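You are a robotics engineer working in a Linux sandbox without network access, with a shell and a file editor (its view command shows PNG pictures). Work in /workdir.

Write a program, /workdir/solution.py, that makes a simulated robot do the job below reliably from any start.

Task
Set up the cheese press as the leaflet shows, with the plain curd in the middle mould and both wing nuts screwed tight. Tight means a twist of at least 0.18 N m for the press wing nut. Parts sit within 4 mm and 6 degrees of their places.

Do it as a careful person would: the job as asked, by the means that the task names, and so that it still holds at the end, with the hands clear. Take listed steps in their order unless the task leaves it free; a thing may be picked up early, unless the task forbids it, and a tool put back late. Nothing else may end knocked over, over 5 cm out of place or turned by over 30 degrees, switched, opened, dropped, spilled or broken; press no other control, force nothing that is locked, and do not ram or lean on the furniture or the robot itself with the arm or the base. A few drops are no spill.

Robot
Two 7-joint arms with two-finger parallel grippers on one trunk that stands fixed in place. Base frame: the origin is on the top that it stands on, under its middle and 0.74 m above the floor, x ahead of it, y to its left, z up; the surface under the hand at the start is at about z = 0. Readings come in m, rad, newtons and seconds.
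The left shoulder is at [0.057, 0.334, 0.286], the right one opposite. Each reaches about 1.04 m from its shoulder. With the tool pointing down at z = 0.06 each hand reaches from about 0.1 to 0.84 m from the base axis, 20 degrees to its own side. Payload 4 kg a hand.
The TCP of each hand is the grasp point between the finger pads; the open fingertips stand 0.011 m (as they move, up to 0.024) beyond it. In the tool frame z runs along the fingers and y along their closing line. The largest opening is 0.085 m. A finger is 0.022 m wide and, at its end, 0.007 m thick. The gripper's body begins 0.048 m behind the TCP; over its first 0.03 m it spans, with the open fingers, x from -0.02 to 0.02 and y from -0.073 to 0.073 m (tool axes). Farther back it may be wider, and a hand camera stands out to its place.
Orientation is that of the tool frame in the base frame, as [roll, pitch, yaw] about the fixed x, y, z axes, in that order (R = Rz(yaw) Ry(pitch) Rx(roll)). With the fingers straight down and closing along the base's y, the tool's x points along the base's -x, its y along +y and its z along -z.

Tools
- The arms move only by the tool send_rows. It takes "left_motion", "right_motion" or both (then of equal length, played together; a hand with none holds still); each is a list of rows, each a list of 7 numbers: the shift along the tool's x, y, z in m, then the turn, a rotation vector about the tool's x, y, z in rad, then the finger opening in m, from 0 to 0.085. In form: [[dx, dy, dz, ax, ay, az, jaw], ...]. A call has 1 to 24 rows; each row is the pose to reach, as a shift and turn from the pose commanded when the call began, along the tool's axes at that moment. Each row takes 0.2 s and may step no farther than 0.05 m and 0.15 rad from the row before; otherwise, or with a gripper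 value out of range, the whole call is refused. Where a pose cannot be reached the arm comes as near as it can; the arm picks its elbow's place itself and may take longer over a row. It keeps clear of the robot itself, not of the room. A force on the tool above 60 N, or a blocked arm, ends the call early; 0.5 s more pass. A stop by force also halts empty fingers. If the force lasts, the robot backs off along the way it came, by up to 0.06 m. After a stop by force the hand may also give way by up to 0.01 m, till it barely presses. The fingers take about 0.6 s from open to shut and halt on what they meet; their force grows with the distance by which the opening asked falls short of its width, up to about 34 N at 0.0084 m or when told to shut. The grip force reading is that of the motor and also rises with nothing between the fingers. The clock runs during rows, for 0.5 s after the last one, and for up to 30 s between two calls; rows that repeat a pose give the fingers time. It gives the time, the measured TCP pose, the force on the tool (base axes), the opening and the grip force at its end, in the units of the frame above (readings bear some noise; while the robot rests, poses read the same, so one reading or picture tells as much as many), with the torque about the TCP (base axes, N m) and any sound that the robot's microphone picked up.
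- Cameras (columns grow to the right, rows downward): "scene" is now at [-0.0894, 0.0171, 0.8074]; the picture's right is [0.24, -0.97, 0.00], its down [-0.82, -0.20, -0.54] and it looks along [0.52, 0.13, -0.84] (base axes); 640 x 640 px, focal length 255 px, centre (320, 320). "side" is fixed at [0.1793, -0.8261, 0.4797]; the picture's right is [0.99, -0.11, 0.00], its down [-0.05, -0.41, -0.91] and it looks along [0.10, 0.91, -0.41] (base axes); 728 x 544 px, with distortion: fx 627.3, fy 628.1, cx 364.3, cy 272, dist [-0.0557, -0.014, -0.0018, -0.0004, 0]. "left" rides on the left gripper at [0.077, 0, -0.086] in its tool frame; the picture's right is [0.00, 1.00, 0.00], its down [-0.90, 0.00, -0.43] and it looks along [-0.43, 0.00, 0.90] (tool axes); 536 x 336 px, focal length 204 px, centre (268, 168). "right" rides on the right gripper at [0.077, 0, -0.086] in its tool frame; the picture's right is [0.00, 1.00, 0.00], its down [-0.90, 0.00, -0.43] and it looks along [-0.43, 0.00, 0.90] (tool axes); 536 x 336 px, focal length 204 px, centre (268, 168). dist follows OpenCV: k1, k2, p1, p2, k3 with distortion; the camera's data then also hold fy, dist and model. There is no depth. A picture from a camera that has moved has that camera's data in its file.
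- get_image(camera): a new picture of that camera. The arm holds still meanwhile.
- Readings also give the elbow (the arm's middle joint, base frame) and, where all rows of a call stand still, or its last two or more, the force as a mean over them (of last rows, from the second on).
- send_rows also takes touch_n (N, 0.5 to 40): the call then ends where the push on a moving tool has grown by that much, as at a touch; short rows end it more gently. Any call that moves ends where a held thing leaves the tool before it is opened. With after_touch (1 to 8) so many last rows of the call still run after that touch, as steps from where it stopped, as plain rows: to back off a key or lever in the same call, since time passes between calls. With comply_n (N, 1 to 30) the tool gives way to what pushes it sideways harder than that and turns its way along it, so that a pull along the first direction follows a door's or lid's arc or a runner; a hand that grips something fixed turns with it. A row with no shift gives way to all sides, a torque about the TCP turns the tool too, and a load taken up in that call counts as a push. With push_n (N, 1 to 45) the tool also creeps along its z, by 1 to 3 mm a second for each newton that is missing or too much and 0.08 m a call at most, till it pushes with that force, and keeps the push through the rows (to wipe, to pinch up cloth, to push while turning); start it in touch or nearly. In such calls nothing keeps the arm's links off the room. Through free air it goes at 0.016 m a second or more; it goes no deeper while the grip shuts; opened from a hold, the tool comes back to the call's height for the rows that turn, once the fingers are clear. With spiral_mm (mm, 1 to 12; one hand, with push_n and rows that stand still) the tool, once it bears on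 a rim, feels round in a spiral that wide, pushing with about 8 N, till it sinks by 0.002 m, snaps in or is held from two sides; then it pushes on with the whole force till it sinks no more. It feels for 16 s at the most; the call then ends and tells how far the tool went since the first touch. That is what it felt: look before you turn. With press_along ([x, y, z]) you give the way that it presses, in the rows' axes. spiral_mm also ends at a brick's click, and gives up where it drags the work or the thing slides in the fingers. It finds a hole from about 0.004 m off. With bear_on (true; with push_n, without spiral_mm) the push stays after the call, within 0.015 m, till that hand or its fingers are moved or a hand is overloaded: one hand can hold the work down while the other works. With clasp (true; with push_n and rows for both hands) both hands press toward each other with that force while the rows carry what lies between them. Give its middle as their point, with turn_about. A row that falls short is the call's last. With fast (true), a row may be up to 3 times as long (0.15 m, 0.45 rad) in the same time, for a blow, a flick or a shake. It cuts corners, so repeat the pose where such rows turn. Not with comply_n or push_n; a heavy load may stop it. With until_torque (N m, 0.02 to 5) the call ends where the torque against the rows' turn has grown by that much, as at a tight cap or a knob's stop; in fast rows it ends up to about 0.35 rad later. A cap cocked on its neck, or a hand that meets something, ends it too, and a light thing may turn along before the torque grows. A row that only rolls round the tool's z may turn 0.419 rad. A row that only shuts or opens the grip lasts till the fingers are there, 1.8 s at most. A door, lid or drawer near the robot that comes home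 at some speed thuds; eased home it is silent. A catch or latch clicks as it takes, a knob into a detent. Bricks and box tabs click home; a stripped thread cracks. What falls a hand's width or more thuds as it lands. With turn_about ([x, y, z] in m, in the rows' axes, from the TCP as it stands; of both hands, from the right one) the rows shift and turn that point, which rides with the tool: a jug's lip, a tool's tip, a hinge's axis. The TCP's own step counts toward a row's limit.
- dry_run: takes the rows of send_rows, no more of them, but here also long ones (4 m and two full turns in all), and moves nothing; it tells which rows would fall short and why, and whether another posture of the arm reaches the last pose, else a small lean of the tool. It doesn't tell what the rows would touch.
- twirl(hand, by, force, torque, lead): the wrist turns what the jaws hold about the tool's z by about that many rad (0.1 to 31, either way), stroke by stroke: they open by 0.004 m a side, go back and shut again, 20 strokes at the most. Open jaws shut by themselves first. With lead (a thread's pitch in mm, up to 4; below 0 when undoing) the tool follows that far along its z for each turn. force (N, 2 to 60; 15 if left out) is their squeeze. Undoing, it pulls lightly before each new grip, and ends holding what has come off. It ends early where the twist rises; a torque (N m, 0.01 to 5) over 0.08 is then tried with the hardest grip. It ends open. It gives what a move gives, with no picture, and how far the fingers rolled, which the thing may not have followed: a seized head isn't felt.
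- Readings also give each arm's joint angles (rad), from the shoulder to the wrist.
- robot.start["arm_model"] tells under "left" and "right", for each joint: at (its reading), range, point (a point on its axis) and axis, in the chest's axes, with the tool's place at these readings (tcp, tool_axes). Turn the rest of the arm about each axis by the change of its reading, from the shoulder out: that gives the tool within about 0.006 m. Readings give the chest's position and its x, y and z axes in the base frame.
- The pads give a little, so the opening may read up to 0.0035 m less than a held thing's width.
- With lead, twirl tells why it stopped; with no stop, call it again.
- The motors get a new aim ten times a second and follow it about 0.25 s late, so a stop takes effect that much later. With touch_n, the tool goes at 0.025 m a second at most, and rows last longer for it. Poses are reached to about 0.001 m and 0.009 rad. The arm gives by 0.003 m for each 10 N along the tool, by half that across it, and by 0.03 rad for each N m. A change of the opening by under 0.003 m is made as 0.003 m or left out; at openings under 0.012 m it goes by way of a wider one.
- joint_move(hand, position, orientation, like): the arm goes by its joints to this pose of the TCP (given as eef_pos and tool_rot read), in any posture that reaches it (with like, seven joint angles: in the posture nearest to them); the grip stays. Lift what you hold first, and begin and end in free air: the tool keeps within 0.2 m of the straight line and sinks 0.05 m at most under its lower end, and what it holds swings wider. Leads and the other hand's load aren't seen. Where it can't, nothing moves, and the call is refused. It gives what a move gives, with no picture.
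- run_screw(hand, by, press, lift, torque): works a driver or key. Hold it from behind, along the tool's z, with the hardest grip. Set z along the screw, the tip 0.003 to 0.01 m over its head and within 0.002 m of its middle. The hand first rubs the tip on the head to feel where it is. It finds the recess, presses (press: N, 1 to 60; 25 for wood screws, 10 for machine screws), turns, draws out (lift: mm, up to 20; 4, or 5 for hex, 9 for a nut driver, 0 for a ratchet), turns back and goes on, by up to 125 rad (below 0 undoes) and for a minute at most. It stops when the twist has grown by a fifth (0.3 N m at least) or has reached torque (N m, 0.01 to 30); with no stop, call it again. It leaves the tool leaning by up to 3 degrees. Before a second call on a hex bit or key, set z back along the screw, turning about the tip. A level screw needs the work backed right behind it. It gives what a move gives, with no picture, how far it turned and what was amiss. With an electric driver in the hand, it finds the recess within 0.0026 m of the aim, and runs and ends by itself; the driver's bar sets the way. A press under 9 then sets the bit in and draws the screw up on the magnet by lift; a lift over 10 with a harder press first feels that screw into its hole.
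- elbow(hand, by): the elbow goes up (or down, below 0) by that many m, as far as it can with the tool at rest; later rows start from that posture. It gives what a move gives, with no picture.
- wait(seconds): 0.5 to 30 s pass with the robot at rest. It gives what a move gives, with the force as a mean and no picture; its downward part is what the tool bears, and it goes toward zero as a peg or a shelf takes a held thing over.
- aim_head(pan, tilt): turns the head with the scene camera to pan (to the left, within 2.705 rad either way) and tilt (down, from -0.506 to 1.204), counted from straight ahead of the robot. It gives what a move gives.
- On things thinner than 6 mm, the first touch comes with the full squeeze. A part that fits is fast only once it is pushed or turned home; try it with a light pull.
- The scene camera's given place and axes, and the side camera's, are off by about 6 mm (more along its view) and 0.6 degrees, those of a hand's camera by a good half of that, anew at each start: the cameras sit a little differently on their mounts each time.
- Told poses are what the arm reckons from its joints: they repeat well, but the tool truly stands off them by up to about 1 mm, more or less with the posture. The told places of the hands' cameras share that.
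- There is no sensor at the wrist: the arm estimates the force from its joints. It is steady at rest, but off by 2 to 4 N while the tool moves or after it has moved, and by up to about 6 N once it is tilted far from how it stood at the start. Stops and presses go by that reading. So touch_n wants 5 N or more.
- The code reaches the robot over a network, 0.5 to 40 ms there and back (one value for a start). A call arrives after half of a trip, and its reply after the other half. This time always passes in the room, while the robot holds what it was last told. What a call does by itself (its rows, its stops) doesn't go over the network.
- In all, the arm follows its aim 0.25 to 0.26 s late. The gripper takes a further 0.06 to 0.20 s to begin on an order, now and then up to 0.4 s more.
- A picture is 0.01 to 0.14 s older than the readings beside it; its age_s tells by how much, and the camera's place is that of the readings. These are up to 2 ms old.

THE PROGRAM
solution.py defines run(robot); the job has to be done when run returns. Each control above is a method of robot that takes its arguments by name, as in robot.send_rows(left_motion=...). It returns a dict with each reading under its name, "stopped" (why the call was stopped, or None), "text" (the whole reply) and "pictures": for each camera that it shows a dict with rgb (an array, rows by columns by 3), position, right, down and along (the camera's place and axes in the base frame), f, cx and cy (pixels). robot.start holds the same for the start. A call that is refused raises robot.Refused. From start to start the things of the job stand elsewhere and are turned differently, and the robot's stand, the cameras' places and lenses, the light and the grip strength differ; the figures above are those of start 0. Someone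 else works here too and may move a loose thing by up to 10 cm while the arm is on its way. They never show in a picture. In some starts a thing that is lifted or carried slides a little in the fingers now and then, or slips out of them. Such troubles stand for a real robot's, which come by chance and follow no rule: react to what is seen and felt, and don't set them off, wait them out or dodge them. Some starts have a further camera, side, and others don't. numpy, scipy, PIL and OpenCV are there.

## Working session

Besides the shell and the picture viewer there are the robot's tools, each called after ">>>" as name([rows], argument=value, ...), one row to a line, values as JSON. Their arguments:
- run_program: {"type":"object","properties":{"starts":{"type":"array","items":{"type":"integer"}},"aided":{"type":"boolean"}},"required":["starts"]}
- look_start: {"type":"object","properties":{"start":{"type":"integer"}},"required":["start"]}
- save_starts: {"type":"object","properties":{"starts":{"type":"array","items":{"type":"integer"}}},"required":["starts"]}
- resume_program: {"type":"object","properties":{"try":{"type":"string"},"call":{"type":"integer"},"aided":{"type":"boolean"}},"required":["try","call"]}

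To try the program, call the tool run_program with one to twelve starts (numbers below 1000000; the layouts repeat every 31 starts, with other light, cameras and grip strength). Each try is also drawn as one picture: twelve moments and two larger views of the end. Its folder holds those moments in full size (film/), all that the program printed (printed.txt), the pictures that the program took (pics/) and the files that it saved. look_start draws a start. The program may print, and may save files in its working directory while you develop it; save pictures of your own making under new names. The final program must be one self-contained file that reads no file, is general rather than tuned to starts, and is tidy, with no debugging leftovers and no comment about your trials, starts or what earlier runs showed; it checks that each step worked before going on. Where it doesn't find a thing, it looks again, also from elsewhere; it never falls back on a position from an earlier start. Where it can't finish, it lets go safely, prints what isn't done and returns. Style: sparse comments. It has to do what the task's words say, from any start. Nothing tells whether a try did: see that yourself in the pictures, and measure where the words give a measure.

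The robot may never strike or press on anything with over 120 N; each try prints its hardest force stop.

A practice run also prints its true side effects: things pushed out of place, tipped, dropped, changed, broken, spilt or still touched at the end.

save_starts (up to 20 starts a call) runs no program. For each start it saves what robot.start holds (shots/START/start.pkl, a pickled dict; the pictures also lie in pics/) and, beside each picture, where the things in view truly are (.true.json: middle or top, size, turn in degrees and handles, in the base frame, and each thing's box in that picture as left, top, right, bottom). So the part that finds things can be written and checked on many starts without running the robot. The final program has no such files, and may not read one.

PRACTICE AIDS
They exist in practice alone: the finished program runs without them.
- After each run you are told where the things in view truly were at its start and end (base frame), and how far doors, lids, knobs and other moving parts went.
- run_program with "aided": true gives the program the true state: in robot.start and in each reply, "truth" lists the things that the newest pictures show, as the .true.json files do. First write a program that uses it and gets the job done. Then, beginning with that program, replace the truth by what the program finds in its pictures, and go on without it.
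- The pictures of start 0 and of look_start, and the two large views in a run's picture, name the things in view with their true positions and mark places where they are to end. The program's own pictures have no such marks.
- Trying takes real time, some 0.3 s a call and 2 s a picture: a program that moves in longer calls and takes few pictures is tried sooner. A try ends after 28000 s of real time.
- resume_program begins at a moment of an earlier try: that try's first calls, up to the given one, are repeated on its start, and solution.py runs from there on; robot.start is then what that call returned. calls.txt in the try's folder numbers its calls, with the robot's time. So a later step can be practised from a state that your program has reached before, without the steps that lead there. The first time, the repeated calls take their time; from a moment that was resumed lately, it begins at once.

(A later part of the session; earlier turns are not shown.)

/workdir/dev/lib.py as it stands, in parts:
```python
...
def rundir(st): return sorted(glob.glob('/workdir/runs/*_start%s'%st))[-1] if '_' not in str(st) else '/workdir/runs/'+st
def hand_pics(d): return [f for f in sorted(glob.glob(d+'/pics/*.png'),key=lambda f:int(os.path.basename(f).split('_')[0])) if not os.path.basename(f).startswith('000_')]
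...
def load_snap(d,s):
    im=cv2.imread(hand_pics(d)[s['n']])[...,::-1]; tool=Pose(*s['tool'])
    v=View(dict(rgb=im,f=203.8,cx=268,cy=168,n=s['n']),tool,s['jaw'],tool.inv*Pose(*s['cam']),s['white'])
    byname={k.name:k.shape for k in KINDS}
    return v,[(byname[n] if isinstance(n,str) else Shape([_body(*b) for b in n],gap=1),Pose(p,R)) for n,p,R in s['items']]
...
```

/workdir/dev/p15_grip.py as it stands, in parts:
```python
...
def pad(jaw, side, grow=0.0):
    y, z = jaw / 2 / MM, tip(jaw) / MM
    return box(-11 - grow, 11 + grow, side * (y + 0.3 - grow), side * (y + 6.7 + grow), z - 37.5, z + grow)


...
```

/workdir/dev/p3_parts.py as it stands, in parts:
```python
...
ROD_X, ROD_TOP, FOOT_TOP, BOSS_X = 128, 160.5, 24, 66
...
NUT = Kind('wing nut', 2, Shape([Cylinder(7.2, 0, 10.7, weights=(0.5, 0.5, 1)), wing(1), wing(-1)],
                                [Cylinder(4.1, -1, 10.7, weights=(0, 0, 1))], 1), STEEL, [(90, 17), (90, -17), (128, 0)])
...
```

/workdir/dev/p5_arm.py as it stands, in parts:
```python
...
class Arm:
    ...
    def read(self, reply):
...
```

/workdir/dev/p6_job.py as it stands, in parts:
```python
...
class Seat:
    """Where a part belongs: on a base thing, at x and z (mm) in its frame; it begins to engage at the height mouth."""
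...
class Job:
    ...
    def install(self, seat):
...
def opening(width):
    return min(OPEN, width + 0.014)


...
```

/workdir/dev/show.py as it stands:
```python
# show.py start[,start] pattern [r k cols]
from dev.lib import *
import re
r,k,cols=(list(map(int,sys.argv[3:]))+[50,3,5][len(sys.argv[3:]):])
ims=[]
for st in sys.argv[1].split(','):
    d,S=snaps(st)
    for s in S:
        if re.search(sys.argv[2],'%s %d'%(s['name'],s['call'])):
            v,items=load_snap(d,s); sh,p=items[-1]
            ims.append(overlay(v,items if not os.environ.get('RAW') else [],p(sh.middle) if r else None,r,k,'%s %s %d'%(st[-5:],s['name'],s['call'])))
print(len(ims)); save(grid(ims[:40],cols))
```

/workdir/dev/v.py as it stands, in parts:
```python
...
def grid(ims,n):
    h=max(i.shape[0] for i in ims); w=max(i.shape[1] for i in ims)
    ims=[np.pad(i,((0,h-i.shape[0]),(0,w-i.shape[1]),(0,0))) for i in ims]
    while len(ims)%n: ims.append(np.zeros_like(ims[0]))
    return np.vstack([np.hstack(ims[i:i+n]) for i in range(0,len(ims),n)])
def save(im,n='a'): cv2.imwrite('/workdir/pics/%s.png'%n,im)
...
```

```bash
cd /workdir; ./lg 8 | cut -c1-200; echo ---; ./lg 3 '== wooden' 30 200; echo ---; ./lg 2 '== wooden' 90 170 | grep -v 'there 0.[5-9]'
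```

```text
  65 == whey pan [ 0.  0. 24.]
  65   plan left cost 7.8 lean 25 [0.81 1.88 0.57 1.91] [0.69 2.08 0.19 1.33]
  76   seen whey pan 0.81 moved [ 1.45 -2.   -5.39] z 2.3 tilt 0.6
  76   there 0.78
  76   TROUBLE the whey pan lies otherwise than it seemed [(0.0853, 0.1), (0.0853, 0.0)]
  78   TROUBLE the whey pan is out of reach [(0.0853, 0.0), (0.0853, 0.0)]
  80   TROUBLE the whey pan is out of reach [(0.0853, 0.1), (0.0853, 0.0)]
  82   TROUBLE the whey pan is out of reach [(0.0853, 0.1), (0.0853, 0.0)]
  82   TROUBLE the whey pan is out of reach [(0.0853, 0.1), (0.0853, 0.0)]
  82   TROUBLE the whey pan is out of reach [(0.0853, 0.1), (0.0853, 0.0)]
  82 end t 145.0
---
 570 == wooden bar [  0.    0.  101.5]
 570   plan left cost 5.8 lean 30 [0.69 2.44 0.3  2.6 ] [0.53 2.09 0.35 1.45]
 580   seen wooden bar 1.00 moved [0.24 0.99 0.78] z 18.8 tilt 0.1
 580   there 0.89
 585   there 0.89
 587   grip 30.0 [ 0.31  0.53 -0.29] F 26.9
 589 Traceback (most recent call last):
  File "solution.py", line 1296, in run
    _run(_Spy(robot))
    ~~~~^^^^^^^^^^^^^
  File "solution.py", line 1236, in run
    job.assemble()
    ~~~~~~~~~~~~^^
  File "solution.py", line 1224, in assemble
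    self.install(Seat(kind, self.fitted[base], *place))
    ~~~~~~~~~~~~^^^^^^^^^^^^^^^^^^^^^^^^^^^^^^^^^^^^^^^
  File "solution.py", line 1215, in install
    self.confirm(arm, thing, self.put(arm, seat, spin), seat.depth)
                             ~~~~~~~~^^^^^^^^^^^^^^^^^
  File "solution.py", line 1150, in put
    goal = self.line_up(arm, seat, Pose(R=turn(spin * Z)))
  File "solution.py", line 1142, in line_up
    self.travel(arm, pose)
    ~~~~~~~~~~~^^^^^^^^^^^
  File "solution.py", line 900, in travel
    self.cross(arm, target, jaw)
    ~~~~~~~~~~^^^^^^^^^^^^^^^^^^
  File "solution.py", line 917, in cross
    arm.go(start + Z * (height - start.p[2]))
    ~~~~~~^^^^^^^^^^^^^^^^^^^^^^^^^^^^^^^^^^^
---
 610 == wooden bar [  0.    0.  101.5]
 610   plan left cost 5.0 lean 30 [0.7  2.44 0.3  2.61] [0.53 2.09 0.36 1.44]
 620   seen wooden bar 1.00 moved [-0.56  0.04 -0.27] z 17.3 tilt 0.3
 627   grip 30.0 [-0.01  0.63 -0.14] F 16.8
 639   in hand 0.95 0.95 [ 0.96  0.06 -0.1  -0.11 -0.3   0.03] [ 1.12  0.05 -0.16 -0.11 -0.42  0.04] w 30.0
 639   seat [ 0.7   0.78 -1.09] 0.04 support [0.63 0.7  0.76]
 647    settle 7 [-0.01 -0.38  0.34 -0.05 -0.38 -0.11]
 648   enter False [-0.11 -0.22 52.02] depth 59.0 release 0.0 [0.5 0.4 0.2] [ 0.11  0.04 -0.23]
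 652    stop touch [ 0.7 -1.1  2.1] [ 0.19  0.16 -0.25]
 652   down [ 0.09 -0.12  1.32] [ 0.7 -1.1  2.1] [ 0.19  0.16 -0.25]
 657   placed [-0.02  0.08  0.33] yaw 0.06 support 0.88 judge 0.80 free [0.04 0.6  1.48] 0.4
 657 == spring [128.    0.  115.5]
 657   plan left cost 0.9 lean 20 [ 0.67  2.1   0.58 -1.2 ] [ 0.31  2.3   0.55 -1.34]
 665   seen wing nut 0.53 moved [ 0.97 -2.81  5.2 ] z 8.7 tilt 0.0
 665   there 0.46
 665   TROUBLE the spring lies otherwise than it seemed [(0.0852, 0.0), (0.0848, 0.1)]
 667   plan right cost 0.9 lean 20 [0.69 2.19 0.45 2.  ] [0.87 1.11 1.34 2.  ]
 678   seen spring 0.56 moved [ 0.86 -0.85 -2.21] z -2.1 tilt 0.0
 678   there 0.49
 685   grip 16.4 [-0.04 -0.06  0.06] F 14.5
 697   in hand 0.48 0.50 [-0.88 -0.04  1.   -0.02 -0.36 -0.01] [  8.74  -0.09  -5.43   0.01 -16.94  -0.01] w 16.4
 697   seat [-0.03  0.49 -0.14] 0.00 support [0.55 0.52 0.21]
 698    settle 0 [-0.33  0.02  0.45 -0.33  0.02  0.45]
 699   enter False [-0.26 -0.35 37.71] depth 45.0 release 0.0 [1.6 1.1 0.5] [-0.03  0.31  0.25]
 703   down [-0.56  0.15 -1.99] [0.6 1.1 1.8] [-0.15  0.11  0.21]
 708   placed [ 1.14 -0.83 -0.07] yaw 0.00 support 0.58 judge 0.57 free [ 1.34 -0.93 -2.48] 0.7
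 708 == spring [-128.     0.   115.5]
 740 stock [('red bar', 253, 269, 21, 0, 0.9), ('washer', 254, -198, 16, 0, 0.72), ('washer', 254, -258, 16, 0, 0.7), ('wing nu', 235, 11, 17, 0, 0.53), ('wing nu', 254, 
 740   plan left cost 0.9 lean 20 [0.7  2.18 0.48 2.06] [0.88 1.1  1.35 2.  ]
 751   seen spring 0.66 moved [ 0.65  1.22 -0.26] z -2.7 tilt 0.0
 758   grip 15.6 [-0.29 -0.76  0.28] F 13.9
 770   in hand 0.61 0.57 [-0.5  -0.1   0.59  0.   -2.83 -0.02] [ 1.    0.04 -0.84 -0.01 -4.66  0.  ] w 15.6
 770   seat [ 0.66  1.06 -0.18] 0.00 support [0.54 0.44 0.1 ]
 771    settle 0 [-0.    0.12  0.46 -0.    0.12  0.46]
 772   enter False [ 0.37  0.35 38.76] depth 45.0 release 0.0 [ 1.4 -0.6  0.7] [ 0.27  0.12 -0.16]
 775    stop touch [ 0.3 -0.6  0.2] [ 0.11  0.11 -0.3 ]
 776   down [-0.03 -0.15 -2.44] [ 1.5 -0.4  1.5] [ 0.08  0.23 -0.17]
 781   placed [-1.08 -0.46 -0.05] yaw 0.00 support 0.67 judge 0.63 free [-0.68 -0.5  -0.79] 0.8
 781 == red bar [  0.    0.  139.5]
 781   plan right cost 4.6 lean 30 [ 0.87  1.74  0.12 -0.15] [0.46 2.05 0.45 1.31]
 792   seen red bar 0.93 moved [ 0.44 -1.68  1.95] z 19.3 tilt 0.5
 799   grip 24.1 [-0.2   0.12  0.33] F 18.0
 811   in hand 0.94 0.94 [ 0.6  -0.1   3.03 -0.   -0.02  0.14] [ 0.5  -0.05  4.27 -0.03  0.22  0.11] w 24.1
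 811   seat [ 0.3  -0.02 -0.73] -0.05 support [0.66 0.7  0.71]
 818    settle 6 [-0.08 -0.22 -0.32  0.17 -0.22  0.16]
 819   enter False [ 0.59  0.23 14.23] depth 21.0 release 0.0 [ 1.8  0.6 -2.8] [0.17 0.17 0.36]
 823    stop touch [ 1.9  0.9 -0.1] [-0.17  0.42  0.31]
 823   down [0.39 0.43 0.13] [ 1.9  0.9 -0.1] [-0.17  0.42  0.31]
 828   placed [0.18 0.5  0.28] yaw 0.07 support 0.92 judge 0.72 free [0.12 0.43 1.67] 0.6
 828 == washer [128.    0.  147.5]
 828   plan left cost 1.2 lean 0 [ 0.91  1.4   0.9  -1.5 ] [ 0.4   1.92  0.95 -1.43]
 839   seen washer 0.82 moved [ 0.37  2.36 -1.08] z 12.7 tilt 0.1
 846   grip 24.1 [ 0.46 -0.05 -0.11] F 17.0
 858   in hand 0.81 0.80 [-0.99 -0.18 -0.14  0.03  1.45  0.  ] [-0.29 -0.21 -1.5   0.04  2.65  0.  ] w 24.1
 858   seat [-0.43  0.97 -0.14] 0.00 support [0.43 0.48 0.5 ]
 861    settle 2 [0.   0.05 0.23 0.   0.05 0.23]
 862   enter False [0.07 0.06 5.93] depth 13.0 release 0.5 [ 0.7 -0.8  1.2] [ 0.1   0.13 -0.2 ]
 866   down [-0.13 -0.24  0.63] [ 0.9 -0.7  0.2] [ 0.13  0.09 -0.2 ]
 871   placed [ 0.73  0.41 -0.4 ] yaw 0.00 support 0.85 judge 0.39 free [-0.29 -0.27 -2.83] 1.1
 871 == washer [-128.     0.   147.5]
 871   plan left cost 1.3 lean 0 [ 1.02  1.14  1.04 -1.46] [ 0.73  1.27  1.21 -1.44]
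 875   TROUBLE the left hand fell short [(0.0852, 0.1), (0.0848, 0.1)]
 875   plan left cost 1.4 lean 0 [1.02 1.14 1.04 1.42] [0.73 1.27 1.21 1.44]
 884   seen washer 0.38 moved [ 0.27  1.72 -0.14] z 14.1 tilt 0.0
 884   there 0.35
 889   there 0.30
 889   TROUBLE the washer is no longer there [(0.0376, 0.1), (0.0848, 0.1)]
 893   TROUBLE the left hand fell short [(0.0852, 0.0), (0.0848, 0.1)]
 894   TROUBLE the left hand fell short [(0.0852, 0.1), (0.0848, 0.1)]
 895   TROUBLE the left hand fell short [(0.0852, 0.0), (0.0848, 0.1)]
 896   TROUBLE the left hand fell short [(0.0852, 0.0), (0.0848, 0.1)]
 896 end t 1151.1
```

```bash
cd /workdir && ./lg 10 '== spring' 90 170 | grep -v 'there 0.[5-9]'; grep -h 'TROUBLE\|SOUND' runs/017_start{2,3,10}/log.txt | cut -c1-140 | head -20; ./py dev/show.py 2,10 '(see|seat|enter|placed) washer' 40 4 6
```

```text
 617 == spring [128.    0.  115.5]
 617   plan left cost 0.8 lean 20 [0.66 2.26 0.41 1.99] [0.52 1.86 0.96 1.97]
 625   seen spring 0.63 moved [ 1.53  0.12 -6.43] z 0.1 tilt 0.0
 625   TROUBLE the spring lies otherwise than it seemed [(0.0852, 0.1), (0.0852, 0.0)]
 627   plan left cost 1.9 lean 0 [ 0.6   2.33  0.4  -2.11] [ 0.43  1.96  0.87 -2.24]
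 636   seen spring 0.77 moved [-2.83 -0.44  4.99] z 5.6 tilt 0.0
 643   grip 16.8 [-0.08 -0.28  0.05] F 35.6
 655   in hand 0.52 0.53 [-0.1  -0.05  1.07  0.04 -0.4  -0.  ] [  9.65   0.03  -7.89  -0.03 -15.51  -0.  ] w 16.8
 655   seat [ 0.83  0.54 -0.19] 0.00 support [0.62 0.64 0.39]
 657    settle 1 [ 0.12 -0.13  0.32  0.12 -0.13  0.32]
 658   enter False [-0.05 -0.76 38.42] depth 45.0 release 0.0 [-0.4 -4.   2.4] [-0.04 -0.04  0.19]
 661    stop touch [ 0.3 -0.5  1.3] [-0.1  -0.04 -0.06]
 662    stop touch [ 0.5 -0.3  1. ] [-0.13 -0.01 -0.06]
 662   down [-0.05 -0.36 18.02] [ 0.5 -0.3  1. ] [-0.13 -0.01 -0.06]
 667   placed [ 0.83  0.44 -0.04] yaw 0.00 support 0.35 judge 0.28 free [ 1.78 -0.47 -0.82] 3.1
 667 == spring [-128.     0.   115.5]
 667   plan right cost 0.8 lean 20 [0.68 2.23 0.47 2.12] [0.56 1.78 1.07 2.16]
 679   seen spring 0.67 moved [ 1.69 -0.18 -1.35] z -1.4 tilt 0.0
 686   grip 16.8 [0.   0.44 0.67] F 32.9
 698   in hand 0.68 0.65 [-0.66  0.    0.91  0.02 -1.14  0.01] [-7.67  0.05 11.85 -0.03 -0.47 -0.  ] w 16.8
 698   seat [ 0.56 -0.11 -0.15] 0.00 support [0.6  0.63 0.33]
 699    settle 0 [-0.15  0.24  0.43 -0.15  0.24  0.43]
 700   enter False [ 0.25  0.37 37.52] depth 45.0 release 0.0 [ 0.8 -0.6  2.8] [0.08 0.16 0.  ]
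 704   down [ 0.35  0.27 -2.68] [ 0.5 -1.7  4.2] [ 0.04  0.13 -0.01]
 709   placed [ 0.41 -0.51 -0.08] yaw 0.00 support 0.62 judge 0.56 free [ 0.82 -0.25 -2.72] 1.1
 709 == red bar [  0.    0.  139.5]
 709   plan right cost 4.6 lean 30 [ 0.87  1.74  0.12 -0.15] [0.46 2.05 0.45 1.31]
 717   seen red bar 0.94 moved [ 1.13 -0.16 -0.63] z 17.8 tilt 0.2
 724   grip 24.0 [-1.06 -0.04  0.01] F 36.1
 736   in hand 0.94 0.94 [-1.48 -0.08  2.22 -0.02  0.18  0.06] [-2.25 -0.07  3.23 -0.02  0.8   0.05] w 24.0
 736   seat [ 0.54 -0.19 -0.32] 0.03 support [0.69 0.62 0.81]
 739    settle 2 [-0.36  0.15  0.23  0.21  0.15  0.35]
 740   enter False [ 0.03  0.26 14.89] depth 21.0 release 0.0 [-0.6  0.6  4.6] [-0.05  0.2   0.1 ]
 743    stop touch [0.3 1.4 0.3] [-0.35  0.23 -0.03]
 744    stop touch [ 0.4 -0.3  4.1] [-0.17  0.22 -0.04]
 744   down [-0.37  0.16  0.49] [ 0.4 -0.3  4.1] [-0.17  0.22 -0.04]
 749   placed [-0.19 -0.3   0.3 ] yaw 0.24 support 0.93 judge 0.75 free [-0.09 -0.85  1.07] 0.7
 749 == washer [128.    0.  147.5]
 749   plan left cost 1.2 lean 0 [ 0.91  1.41  0.9  -1.5 ] [ 0.4   1.92  0.94 -1.43]
 759   seen washer 0.83 moved [-0.41  0.43 -0.8 ] z 13.4 tilt 0.1
 766   grip 24.0 [-0.08 -0.63 -0.06] F 34.3
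 778   in hand 0.80 0.78 [-0.55 -0.27  0.06  0.07  0.89 -0.  ] [-0.64 -0.22  0.24  0.05  0.67 -0.  ] w 23.6
 778   seat [ 1.6   0.13 -0.4 ] 0.00 support [0.5  0.58 0.36]
 783    settle 4 [0.25 0.08 0.12 0.25 0.08 0.12]
 784    stop touch [ 0.7 -0.8  0.3] [-0.11  0.01 -0.05]
 784   enter True [ 1.04  0.34 10.72] depth 13.0 release 1.0 [ 0.7 -0.8  0.3] [-0.11  0.01 -0.05]
 786   down [ 0.94  0.24 10.72] [ 0.5 -0.9  0.1] [-0.11 -0.01 -0.04]
 791   placed [-1.56 -1.71  0.15] yaw -0.00 support 0.67 judge 0.40 free [-0.57 -1.05  4.16] 2.8
 791 == washer [-128.     0.   147.5]
 791   plan left cost 1.3 lean 0 [ 1.02  1.14  1.04 -1.46] [ 0.72  1.27  1.21 -1.44]
 795   TROUBLE the left hand fell short [(0.0852, 0.1), (0.0852, 0.0)]
 795   plan left cost 1.4 lean 0 [1.02 1.14 1.04 1.42] [0.72 1.27 1.21 1.44]
 804   seen washer 0.42 moved [ 0.36  0.78 -1.06] z 13.3 tilt 0.1
 804   there 0.39
 809   there 0.32
 809   TROUBLE the washer is no longer there [(0.0384, 0.1), (0.0852, 0.0)]
 813   TROUBLE the left hand fell short [(0.0852, 0.0), (0.0852, 0.0)]
 814   TROUBLE the left hand fell short [(0.0852, 0.1), (0.0852, 0.0)]
 815   TROUBLE the left hand fell short [(0.0852, 0.0), (0.0852, 0.0)]
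 816   TROUBLE the left hand fell short [(0.0852, 0.1), (0.0852, 0.0)]
 816 end t 986.1
 111    SOUND ad pan, tilt: [-0.012, 1.082]
 258   TROUBLE the fingers missed the mould [(0.0852, 0.0), (0.0508, 5.4)]
 276   TROUBLE the fingers missed the mould [(0.0852, 0.0), (0.0508, 4.1)]
 293   TROUBLE the fingers missed the mould [(0.0852, 0.0), (0.0508, 4.4)]
 310   TROUBLE the fingers missed the mould [(0.0852, 0.0), (0.0508, 4.2)]
 316   TROUBLE the left hand fell short [(0.0852, 0.0), (0.0852, 0.0)]
 665   TROUBLE the spring lies otherwise than it seemed [(0.0852, 0.0), (0.0848, 0.1)]
 875   TROUBLE the left hand fell short [(0.0852, 0.1), (0.0848, 0.1)]
 889   TROUBLE the washer is no longer there [(0.0376, 0.1), (0.0848, 0.1)]
 893   TROUBLE the left hand fell short [(0.0852, 0.0), (0.0848, 0.1)]
 894   TROUBLE the left hand fell short [(0.0852, 0.1), (0.0848, 0.1)]
 895   TROUBLE the left hand fell short [(0.0852, 0.0), (0.0848, 0.1)]
 896   TROUBLE the left hand fell short [(0.0852, 0.0), (0.0848, 0.1)]
 241   TROUBLE the mould is no longer there [(0.0852, 0.1), (0.0852, 0.1)]
 107    SOUND ad pan, tilt: [-0.028, 1.201]
 210   TROUBLE stopped in row 5 (right hand): the held thing left the tool; the commanded pose is now the measured one [(0.0852, 0.1), (0.04
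 287   TROUBLE the left hand fell short [(0.0852, 0.1), (0.0852, 0.2)]
 625   TROUBLE the spring lies otherwise than it seemed [(0.0852, 0.1), (0.0852, 0.0)]
 795   TROUBLE the left hand fell short [(0.0852, 0.1), (0.0852, 0.0)]
 809   TROUBLE the washer is no longer there [(0.0384, 0.1), (0.0852, 0.0)]
18
```

View /workdir/pics/a.png

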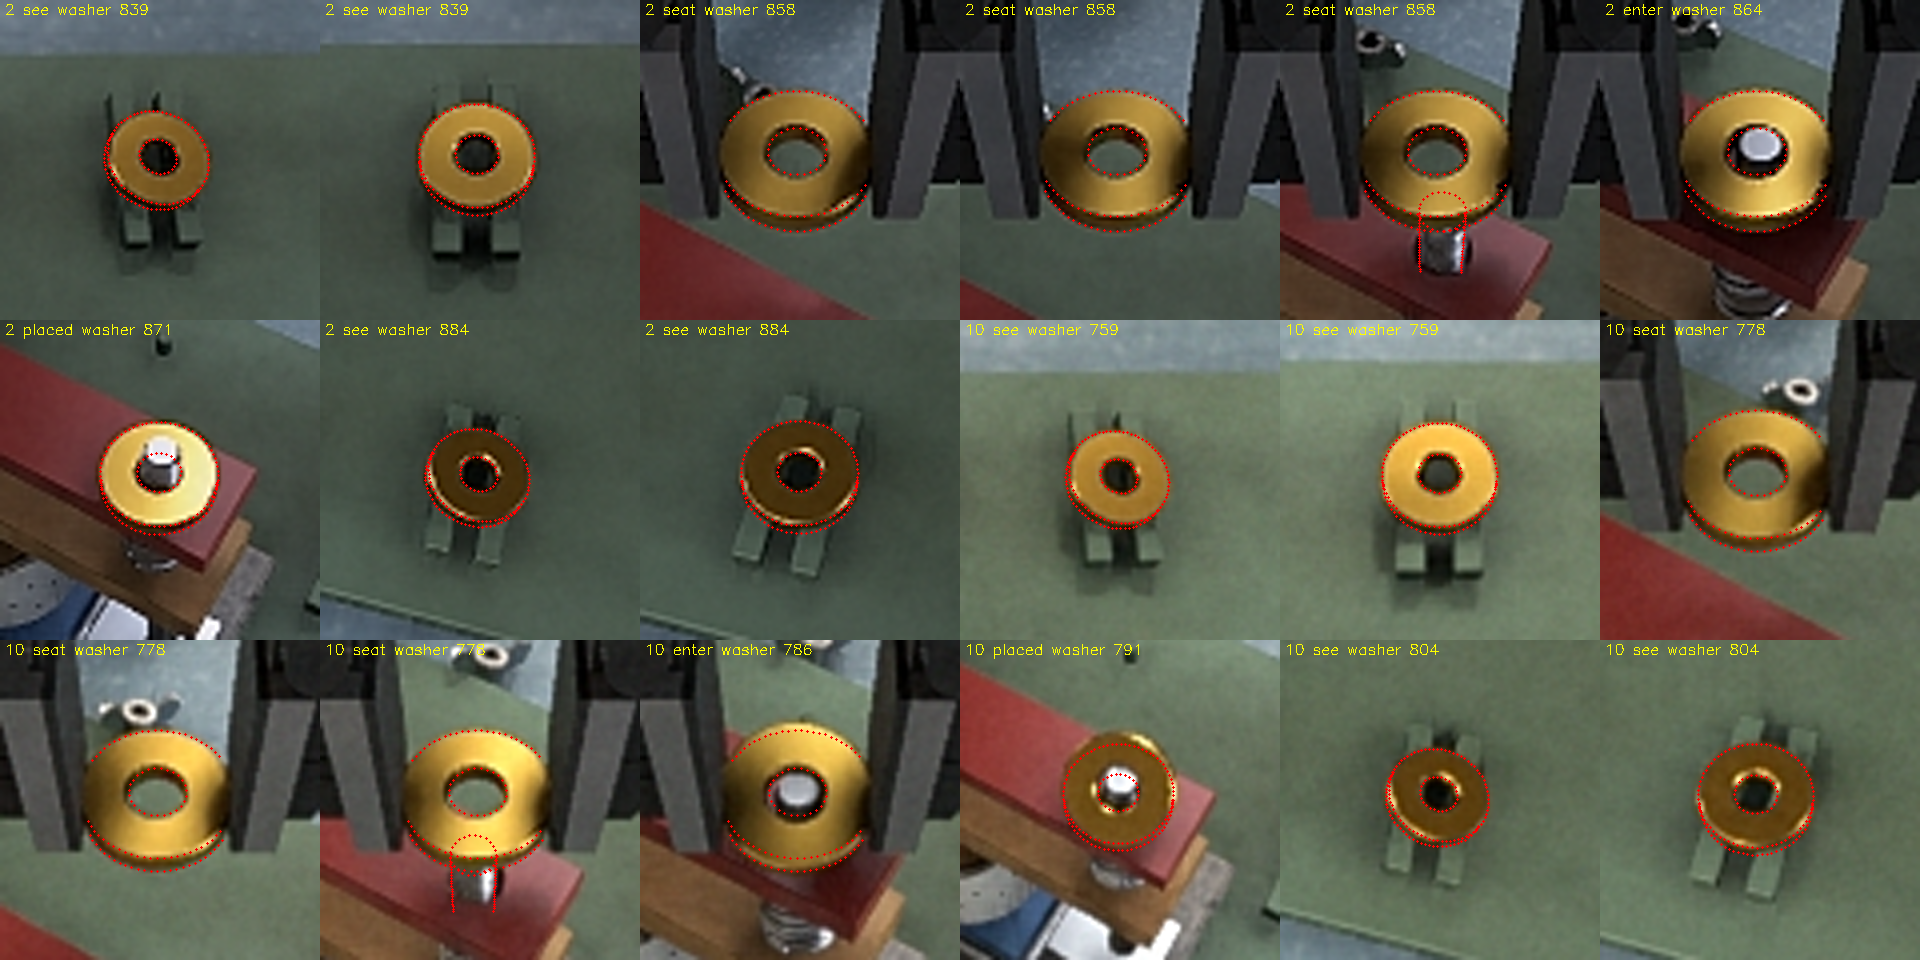

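```bash
cd /workdir && sed -n '/ 2[0-9][0-9] \| 3[0-3][0-9] /p' runs/017_start2/log.txt | grep -v 'there\|settle\|seat\|enter\|in hand' | head -32 | cut -c1-150; echo; sed -n '/^ 1[89][0-9] \|^ 2[0-9][0-9] /p' runs/017_start10/log.txt | grep -v 'there\|settle\|seat\|enter' | head -32 | cut -c1-250; grep -h 'grip' runs/017_start{2,3,10}/log.txt | awk '{printf "%s/%s ", $3, $NF} END {print ""}'
```

```text
 201   placed [-0.07  0.47 -1.11] yaw 0.00 support 0.87 judge 0.63 free [ 0.12  0.16 -1.41] 0.6
 201 == mould [ 0.  0. 12.]
 201   plan right cost 1.0 lean 15 [0.73 1.88 0.61 1.59] [0.7  1.75 0.78 1.63]
 210   seen mould 0.80 moved [-0.43  0.83 -0.72] z 7.5 tilt 0.1
 217   grip 52.0 [ 0.52  0.5  -0.29] F 20.6
 237    stop touch [ 1.   1.7 -0.3] [-0.14  0.24  0.25]
 237   down [ 0.18 -0.25  0.21] [ 1.   1.7 -0.3] [-0.14  0.24  0.25]
 242   placed [ 0.24 -0.48  0.53] yaw 0.00 support 0.88 judge 0.67 free [-0.3  -0.85  0.82] 1.0
 242 == mould [-66.   0.  12.]
 242   plan right cost 2.0 lean 0 [0.7  1.88 0.68 1.36] [0.6  1.92 0.74 1.25]
 251   seen mould 0.77 moved [-0.54  0.6  -1.06] z 7.5 tilt 0.0
 258   grip 50.8 [ 0.27 -0.07  0.16] F 5.4
 258   TROUBLE the fingers missed the mould [(0.0852, 0.0), (0.0508, 5.4)]
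 260   plan right cost 2.1 lean 0 [ 0.71  1.88  0.67 -1.79] [ 0.6   1.92  0.74 -1.89]
 269   seen mould 0.75 moved [ 0.1   0.3  -0.05] z 7.6 tilt 0.2
 276   grip 50.8 [0.26 0.17 0.21] F 4.1
 276   TROUBLE the fingers missed the mould [(0.0852, 0.0), (0.0508, 4.1)]
 278   plan right cost 2.6 lean 0 [ 0.71  1.88  0.67 -0.22] [ 0.6   1.92  0.74 -0.06]
 286   seen mould 0.72 moved [ 0.01  0.12 -0.09] z 7.6 tilt 0.1
 293   grip 50.8 [ 0.47 -0.28  0.25] F 4.4
 293   TROUBLE the fingers missed the mould [(0.0852, 0.0), (0.0508, 4.4)]
 295   plan right cost 4.5 lean 20 [0.63 2.24 0.43 1.22] [0.68 1.82 1.02 0.58]
 303   seen mould 0.78 moved [-0.17 -0.78 -0.29] z 7.3 tilt 0.2
 310   grip 50.8 [ 0.18  0.12 -0.09] F 4.2
 310   TROUBLE the fingers missed the mould [(0.0852, 0.0), (0.0508, 4.2)]
 312   plan left cost 6.6 lean 30 [ 1.29  0.58  0.78 -0.16] [0.71 1.89 0.46 1.63]
 316   TROUBLE the left hand fell short [(0.0852, 0.0), (0.0852, 0.0)]
 316   plan right cost 8.7 lean 0 [ 0.71  1.88  0.67 -2.58] [ 0.6   1.92  0.74 -2.15]
 327   seen mould 0.80 moved [0.53 0.58 0.21] z 7.7 tilt 0.2
 334   grip 52.0 [-0.2   0.19  0.03] F 19.9

 181   in hand 0.80 0.80 [-0.12 -0.03  0.3   0.02  0.    0.  ] [-0.12 -0.03  0.3   0.02 -0.    0.  ] w 50.0
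 187    stop touch [-0.7 -0.5  2.9] [0.17 0.01 0.01]
 187   down [0.47 0.18 0.43] [-0.7 -0.5  2.9] [0.17 0.01 0.01]
 192   placed [0.41 0.14 0.3 ] yaw 0.00 support 0.86 judge 0.65 free [0.55 0.14 0.44] 0.2
 192 == mould [ 0.  0. 12.]
 192   plan right cost 1.0 lean 15 [0.7  1.96 0.49 1.31] [0.66 1.83 0.66 1.37]
 201   seen mould 0.76 moved [-0.06  0.34  0.04] z 8.2 tilt 0.1
 208   grip 50.0 [ 0.31  0.18 -0.17] F 20.5
 210    stop stopped in row 5 (right hand): the held thing left the tool; the commanded pose is now the measured one [-0.3 -1.5 -0.3] [ 0.32  0.03 -0.04]
 210   TROUBLE stopped in row 5 (right hand): the held thing left the tool; the commanded pose is now the measured one [(0.0852, 0.1), (0.048, 0.0)]
 212   plan right cost 1.0 lean 15 [0.73 1.88 0.6  1.55] [0.66 1.83 0.66 1.37]
 220   seen mould 0.76 moved [-0.07  0.52  0.17] z 8.1 tilt 0.2
 227   grip 51.6 [-0.26 -0.43  0.18] F 20.1
 240   in hand 0.74 0.74 [ 0.87 -0.07 -0.08 -0.06 -0.6  -0.02] [ 0.98 -0.12 -0.28 -0.07 -0.64 -0.03] w 51.2
 246    stop touch [-0.9 -0.6 -0.5] [ 0.15  0.05 -0.03]
 246   down [-0.44  0.43  0.19] [-0.9 -0.6 -0.5] [ 0.15  0.05 -0.03]
 251   placed [-0.71  0.48  0.1 ] yaw 0.00 support 0.90 judge 0.62 free [-0.73  0.31  0.09] 0.3
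 251 == mould [-66.   0.  12.]
 283 stock [('wooden ', 311, 270, 26, 0, 0.95), ('red bar', 251, 270, 22, 0, 0.9), ('chilli ', 416, -318, 21, 0, 0.91), ('plain c', 415, -381, 21, 0, 0.85), ('herb cu', 340, -206, 20, 0, 0.81), ('followe', 495, -123, 23, 0, 0.8), ('followe', 335, -29
 283   plan left cost 1.7 lean 15 [ 1.14  0.84  0.96 -0.4 ] [ 0.63  1.9   0.47 -0.35]
 287   TROUBLE the left hand fell short [(0.0852, 0.1), (0.0852, 0.2)]
 287   plan right cost 2.0 lean 0 [0.7  1.89 0.67 1.29] [0.6  1.92 0.73 1.24]
 296   seen mould 0.84 moved [-0.09 -0.03  0.22] z 8.1 tilt 0.3
62.0/17.2 52.8/18.6 52.0/20.0 52.0/20.6 50.8/5.4 50.8/4.1 50.8/4.4 50.8/4.2 52.0/19.9 38.0/3.4 38.4/4.0 38.4/3.5 19.6/16.1 20.0/20.7 19.6/16.7 30.0/16.8 16.4/14.5 15.6/13.9 24.1/18.0 24.1/17.0 62.0/27.1 52.8/28.9 50.4/18.1 52.0/18.5 50.4/18.9 37.6/3.3 37.6/3.6 37.6/3.6 20.0/25.8 20.0/24.7 20.0/26.2 30.0/26.9 62.0/34.5 53.2/36.6 50.0/20.7 50.0/20.5 51.6/20.1 50.4/20.6 37.6/3.5 37.2/3.3 37.2/3.6 20.0/32.9 20.0/31.9 20.0/32.0 30.0/41.6 16.8/35.6 16.8/32.9 24.0/36.1 24.0/34.3 
```

```bash
cd /workdir && cat > dev/x_nut.py <<'E'

def _assemble(self):
    self.install(Seat(NUT, self.foot, ROD_X, 151.5, ROD_TOP))
Job.assemble = _assemble
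E
R=017_start2/state871.pkl ./mk dev/x_dev.py dev/x_nut.py
```

```text
1305 solution.py
```

>>> resume_program(try="017_start2", call=871)

```text
start 2: the program ran to its end; ended at 1266 s after 108 calls; force stops 0; side effects: none; picture: runs/018_start2/film.png
truly, at the start (base frame, m): cheese press foot middle [0.38, 0.0, 0.088], turned -90.0 degrees; whey pan middle [0.495, 0.275, 0.014], turned -90.0 degrees; draining plate middle [0.405, 0.29, 0.016], turned -90.0 degrees; cheese mould middle [0.495, -0.21, 0.03], turned -90.0 degrees; chilli curd middle [0.415, -0.295, 0.021], turned -90.0 degrees; cheese follower middle [0.484, -0.009, 0.024], turned -43.0 degrees; cheese mould middle [0.495, -0.295, 0.03], turned -90.0 degrees; plain curd middle [0.415, -0.38, 0.021], turned -90.0 degrees; cheese follower middle [0.335, -0.295, 0.024], turned -90.0 degrees; cheese mould middle [0.487, -0.427, 0.03], turned 77.0 degrees; herb curd middle [0.352, -0.221, 0.021], turned 88.0 degrees; cheese follower middle [0.322, -0.418, 0.024], turned 52.0 degrees; wooden press bar middle [0.312, 0.27, 0.025], turned -90.0 degrees; red press bar middle [0.252, 0.27, 0.022], turned -90.0 degrees; press spring middle [0.123, 0.028, 0.012], turned -29.0 degrees; brass press washer middle [0.255, -0.196, 0.017], turned -90.0 degrees
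truly, at the end (base frame, m): cheese press foot middle [0.38, 0.0, 0.088], turned -90.0 degrees; whey pan middle [0.38, 0.001, 0.038], turned -90.0 degrees; draining plate middle [0.382, 0.003, 0.044], turned -90.0 degrees; cheese mould middle [0.381, 0.069, 0.069], turned -30.0 degrees; chilli curd middle [0.381, 0.069, 0.065], turned -53.0 degrees; cheese follower middle [0.382, 0.069, 0.094], turned -29.0 degrees; cheese mould middle [0.381, 0.003, 0.069], turned -45.0 degrees; plain curd middle [0.381, 0.003, 0.065], turned -82.0 degrees; cheese follower middle [0.382, 0.003, 0.094], turned -45.0 degrees; cheese mould middle [0.382, -0.064, 0.069], turned 152.0 degrees; herb curd middle [0.382, -0.064, 0.065], turned 87.0 degrees; cheese follower middle [0.383, -0.064, 0.094], turned 112.0 degrees; wooden press bar middle [0.38, 0.0, 0.117], turned -90.0 degrees; red press bar middle [0.38, -0.001, 0.152], turned -90.0 degrees; press spring middle [0.379, -0.128, 0.136], turned -8.0 degrees; brass press washer middle [0.381, 0.128, 0.158], turned -60.0 degrees
Not finished: the wing nut is not in place
```

```bash
cd /workdir; ./lg 2; ls runs/018_start2; ./py dev/show.py 2 'nut' 40 4 5
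```

```text
 871 == wing nut [128.    0.  151.5]
 871   plan left cost 1.1 lean 0 [ 0.66  2.13  0.5  -0.01] [ 0.39  1.91  0.96 -0.11]
 881   seen wing nut 0.52 moved [-0.06  0.36 -0.65] z 7.5 tilt 0.0
 881   there 0.52
 886   there 0.52
 887    stop touch [-0.1 -0.6  0.4] [ 0.02 -0.07 -0.23]
 887   touched short [ 0.74 -0.38  7.5 ]
 887   TROUBLE the fingers met something beside the wing nut [(0.0289, 0.1), (0.0848, 0.1)]
 889   plan right cost 1.1 lean 0 [ 0.68  2.07  0.54 -0.23] [ 0.72  1.27  1.22 -0.13]
 899   seen wing nut 0.50 moved [ 0.34 -2.1  -1.52] z 6.4 tilt 0.0
 899   there 0.48
 904   there 0.46
 905    stop touch [1.1 1.6 0.1] [-0.26  0.18  0.14]
 905   touched short [-0.37 -0.4   7.29]
 905   TROUBLE the fingers met something beside the wing nut [(0.0848, 0.0), (0.0283, 0.0)]
 907   plan left cost 13.0 lean 0 [0.66 2.13 0.5  0.01] [ 0.39  1.91  0.96 -0.11]
 917   seen wing nut 0.53 moved [-0.32  0.56  0.61] z 8.4 tilt 0.0
 917   there 0.53
 922   there 0.51
 923    stop touch [-0.2 -0.3  0.5] [ 0.08  0.02 -0.21]
 923   touched short [ 0.67 -0.62  6.9 ]
 923   TROUBLE the fingers met something beside the wing nut [(0.0289, 0.1), (0.0852, 0.0)]
 925   plan right cost 13.1 lean 0 [ 0.68  2.07  0.54 -0.23] [ 0.72  1.27  1.22 -0.13]
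 935   seen wing nut 0.50 moved [ 0.56 -1.67 -0.8 ] z 7.3 tilt 0.0
 935   there 0.53
 940   there 0.49
 941    stop touch [1.5 2.1 0.7] [-0.38  0.26  0.09]
 941   touched short [0.82 0.37 7.44]
 941   TROUBLE the fingers met something beside the wing nut [(0.0852, 0.0), (0.0289, 0.1)]
 943   plan left cost 25.0 lean 0 [0.66 2.13 0.51 0.  ] [ 0.39  1.91  0.96 -0.11]
 953   seen wing nut 0.52 moved [-0.29  0.87  0.6 ] z 8.5 tilt 0.0
 953   there 0.51
 958   there 0.48
 959    stop touch [0.6 0.6 2.1] [-0.15  0.1  -0.17]
 959   touched short [-0.41 -0.    7.13]
 959   TROUBLE the fingers met something beside the wing nut [(0.0289, 0.4), (0.0848, 0.1)]
 961   plan right cost 25.1 lean 0 [ 0.68  2.07  0.54 -0.25] [ 0.72  1.27  1.22 -0.13]
 971   seen wing nut 0.48 moved [ 0.32 -1.82 -1.29] z 6.8 tilt 0.0
 971   there 0.49
 976   there 0.48
 977    stop touch [1.6 0.3 2.7] [-0.14  0.27  0.02]
 977   touched short [ 0.1  -0.39  7.57]
 977   TROUBLE the fingers met something beside the wing nut [(0.0852, 0.0), (0.0283, 0.0)]
 979 end t 1265.8
calls.txt
film
film.png
log.txt
pics
printed.txt
snaps.pkl
solution.py
12
```

```bash
cd /workdir && cat > dev/raw.py <<'E'
# raw.py run n,n,.. cx cy r k
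from dev.lib import *
P=hand_pics(rundir(sys.argv[1])); cx,cy,r,k=map(int,sys.argv[3:7]); ims=[]
for n in sys.argv[2].split(','):
    im=cv2.imread(P[int(n)]); im=np.pad(im,((200,200),(200,200),(0,0)))[cy-r+200:cy+r+200,cx-r+200:cx+r+200]
    ims.append(np.ascontiguousarray(up(im,k)[::-1,::-1]))
print(len(P)); save(grid(ims,int(sys.argv[7]) if len(sys.argv)>7 else 3))
E
ls runs/018_start2/pics | head -5; ./py dev/raw.py 2 0,1,2,3,4,5 268 160 80 4
```

```text
1008_left.json
1008_left.png
1012_left.json
1012_left.png
1017_left.json
19
```

View /workdir/pics/a.png

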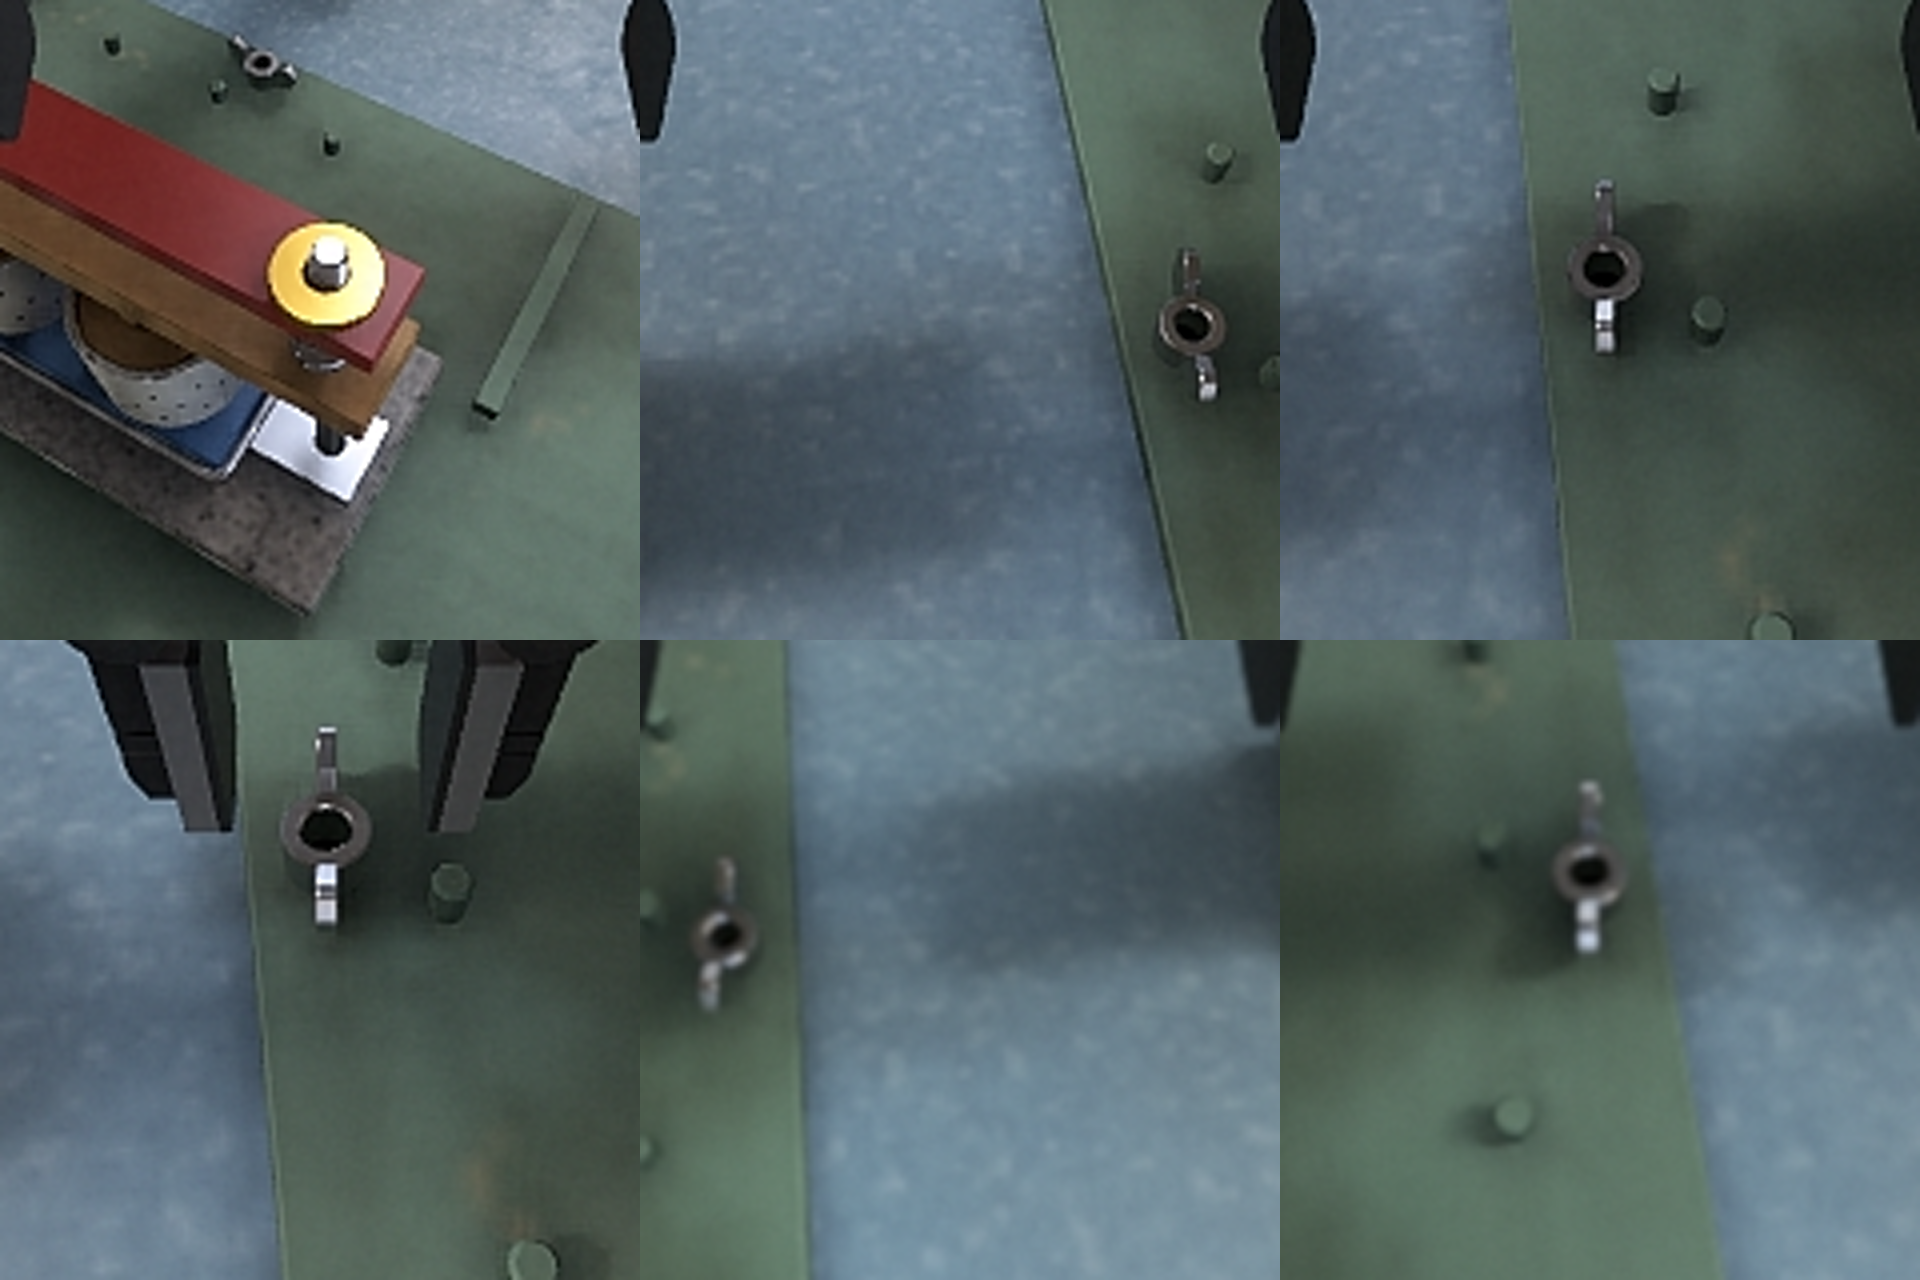

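```bash
cd /workdir && sed -i 's/    return min(OPEN, width + 0.014)/    return min(OPEN, width + (0.005 if width < 0.018 else 0.014))/' dev/p6_job.py && R=017_start2/state871.pkl ./mk dev/x_dev.py dev/x_nut.py
```

```text
1305 solution.py
```

>>> resume_program(try="017_start2", call=871)

```text
start 2: the program ran to its end; ended at 1145 s after 32 calls; force stops 0; side effects: press nut0 is still touched; picture: runs/019_start2/film.png
truly, at the start (base frame, m): cheese press foot middle [0.38, 0.0, 0.088], turned -90.0 degrees; whey pan middle [0.495, 0.275, 0.014], turned -90.0 degrees; draining plate middle [0.405, 0.29, 0.016], turned -90.0 degrees; cheese mould middle [0.495, -0.21, 0.03], turned -90.0 degrees; chilli curd middle [0.415, -0.295, 0.021], turned -90.0 degrees; cheese follower middle [0.484, -0.009, 0.024], turned -43.0 degrees; cheese mould middle [0.495, -0.295, 0.03], turned -90.0 degrees; plain curd middle [0.415, -0.38, 0.021], turned -90.0 degrees; cheese follower middle [0.335, -0.295, 0.024], turned -90.0 degrees; cheese mould middle [0.487, -0.427, 0.03], turned 77.0 degrees; herb curd middle [0.352, -0.221, 0.021], turned 88.0 degrees; cheese follower middle [0.322, -0.418, 0.024], turned 52.0 degrees; wooden press bar middle [0.312, 0.27, 0.025], turned -90.0 degrees; red press bar middle [0.252, 0.27, 0.022], turned -90.0 degrees; press spring middle [0.123, 0.028, 0.012], turned -29.0 degrees; brass press washer middle [0.255, -0.196, 0.017], turned -90.0 degrees
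truly, at the end (base frame, m): cheese press foot middle [0.38, 0.0, 0.088], turned -90.0 degrees; whey pan middle [0.38, 0.001, 0.038], turned -90.0 degrees; draining plate middle [0.382, 0.003, 0.044], turned -90.0 degrees; cheese mould middle [0.381, 0.069, 0.069], turned -30.0 degrees; cheese follower middle [0.382, 0.069, 0.094], turned -29.0 degrees; cheese mould middle [0.381, 0.003, 0.069], turned -45.0 degrees; cheese follower middle [0.382, 0.003, 0.094], turned -45.0 degrees; cheese mould middle [0.382, -0.064, 0.069], turned 152.0 degrees; cheese follower middle [0.383, -0.064, 0.094], turned 112.0 degrees; wooden press bar middle [0.38, 0.0, 0.117], turned -90.0 degrees; red press bar middle [0.38, -0.001, 0.152], turned -90.0 degrees; brass press washer middle [0.381, 0.128, 0.158], turned -60.0 degrees; press spring middle [0.381, 0.127, 0.136], turned -160.0 degrees; brass press washer middle [0.255, -0.256, 0.017], turned -90.0 degrees; press wing nut middle [0.381, 0.127, 0.18], turned 135.0 degrees; press wing nut middle [0.255, -0.12, 0.017], turned 0.0 degrees
```

```bash
cd /workdir; ./lg 2; ls runs/019_start2; python - <<'E'
s=open('/workdir/dev/lib.py').read()
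s=s.replace("im=cv2.imread(hand_pics(d)[s['n']])[...,::-1]","P=hand_pics(d); im=cv2.imread(P[s['n']+('resumed' in open(d+'/calls.txt').read()[:300] or int(os.path.basename(P[0]).split('_')[0])>60)])[...,::-1]")
open('/workdir/dev/lib.py','w').write(s)
E
./py dev/show.py 2 'nut' 40 4 5
```

```text
 871 == wing nut [128.    0.  151.5]
 871   plan left cost 1.1 lean 0 [ 0.66  2.13  0.5  -0.01] [ 0.39  1.91  0.96 -0.11]
 881   seen wing nut 0.51 moved [ 0.14  0.52 -1.06] z 7.1 tilt 0.0
 881   there 0.50
 886   there 0.48
 888   grip 15.6 [ 1.26 -0.62  2.15] F 20.4
 900   in hand 0.62 0.59 [-0.49  0.02 -0.88 -0.05  0.87  0.01] [-7.34 -0.    9.17 -0.03  5.97 -0.09] w 15.6
 900   seat [ 0.92  0.34 -0.24] -0.00 support [0.57 0.52 0.52]
 903    settle 2 [ 0.12 -0.4   0.7   0.12 -0.4   0.7 ]
 903 end t 1145.2
calls.txt
film
film.png
log.txt
pics
printed.txt
snaps.pkl
solution.py
state903.pkl
5
```

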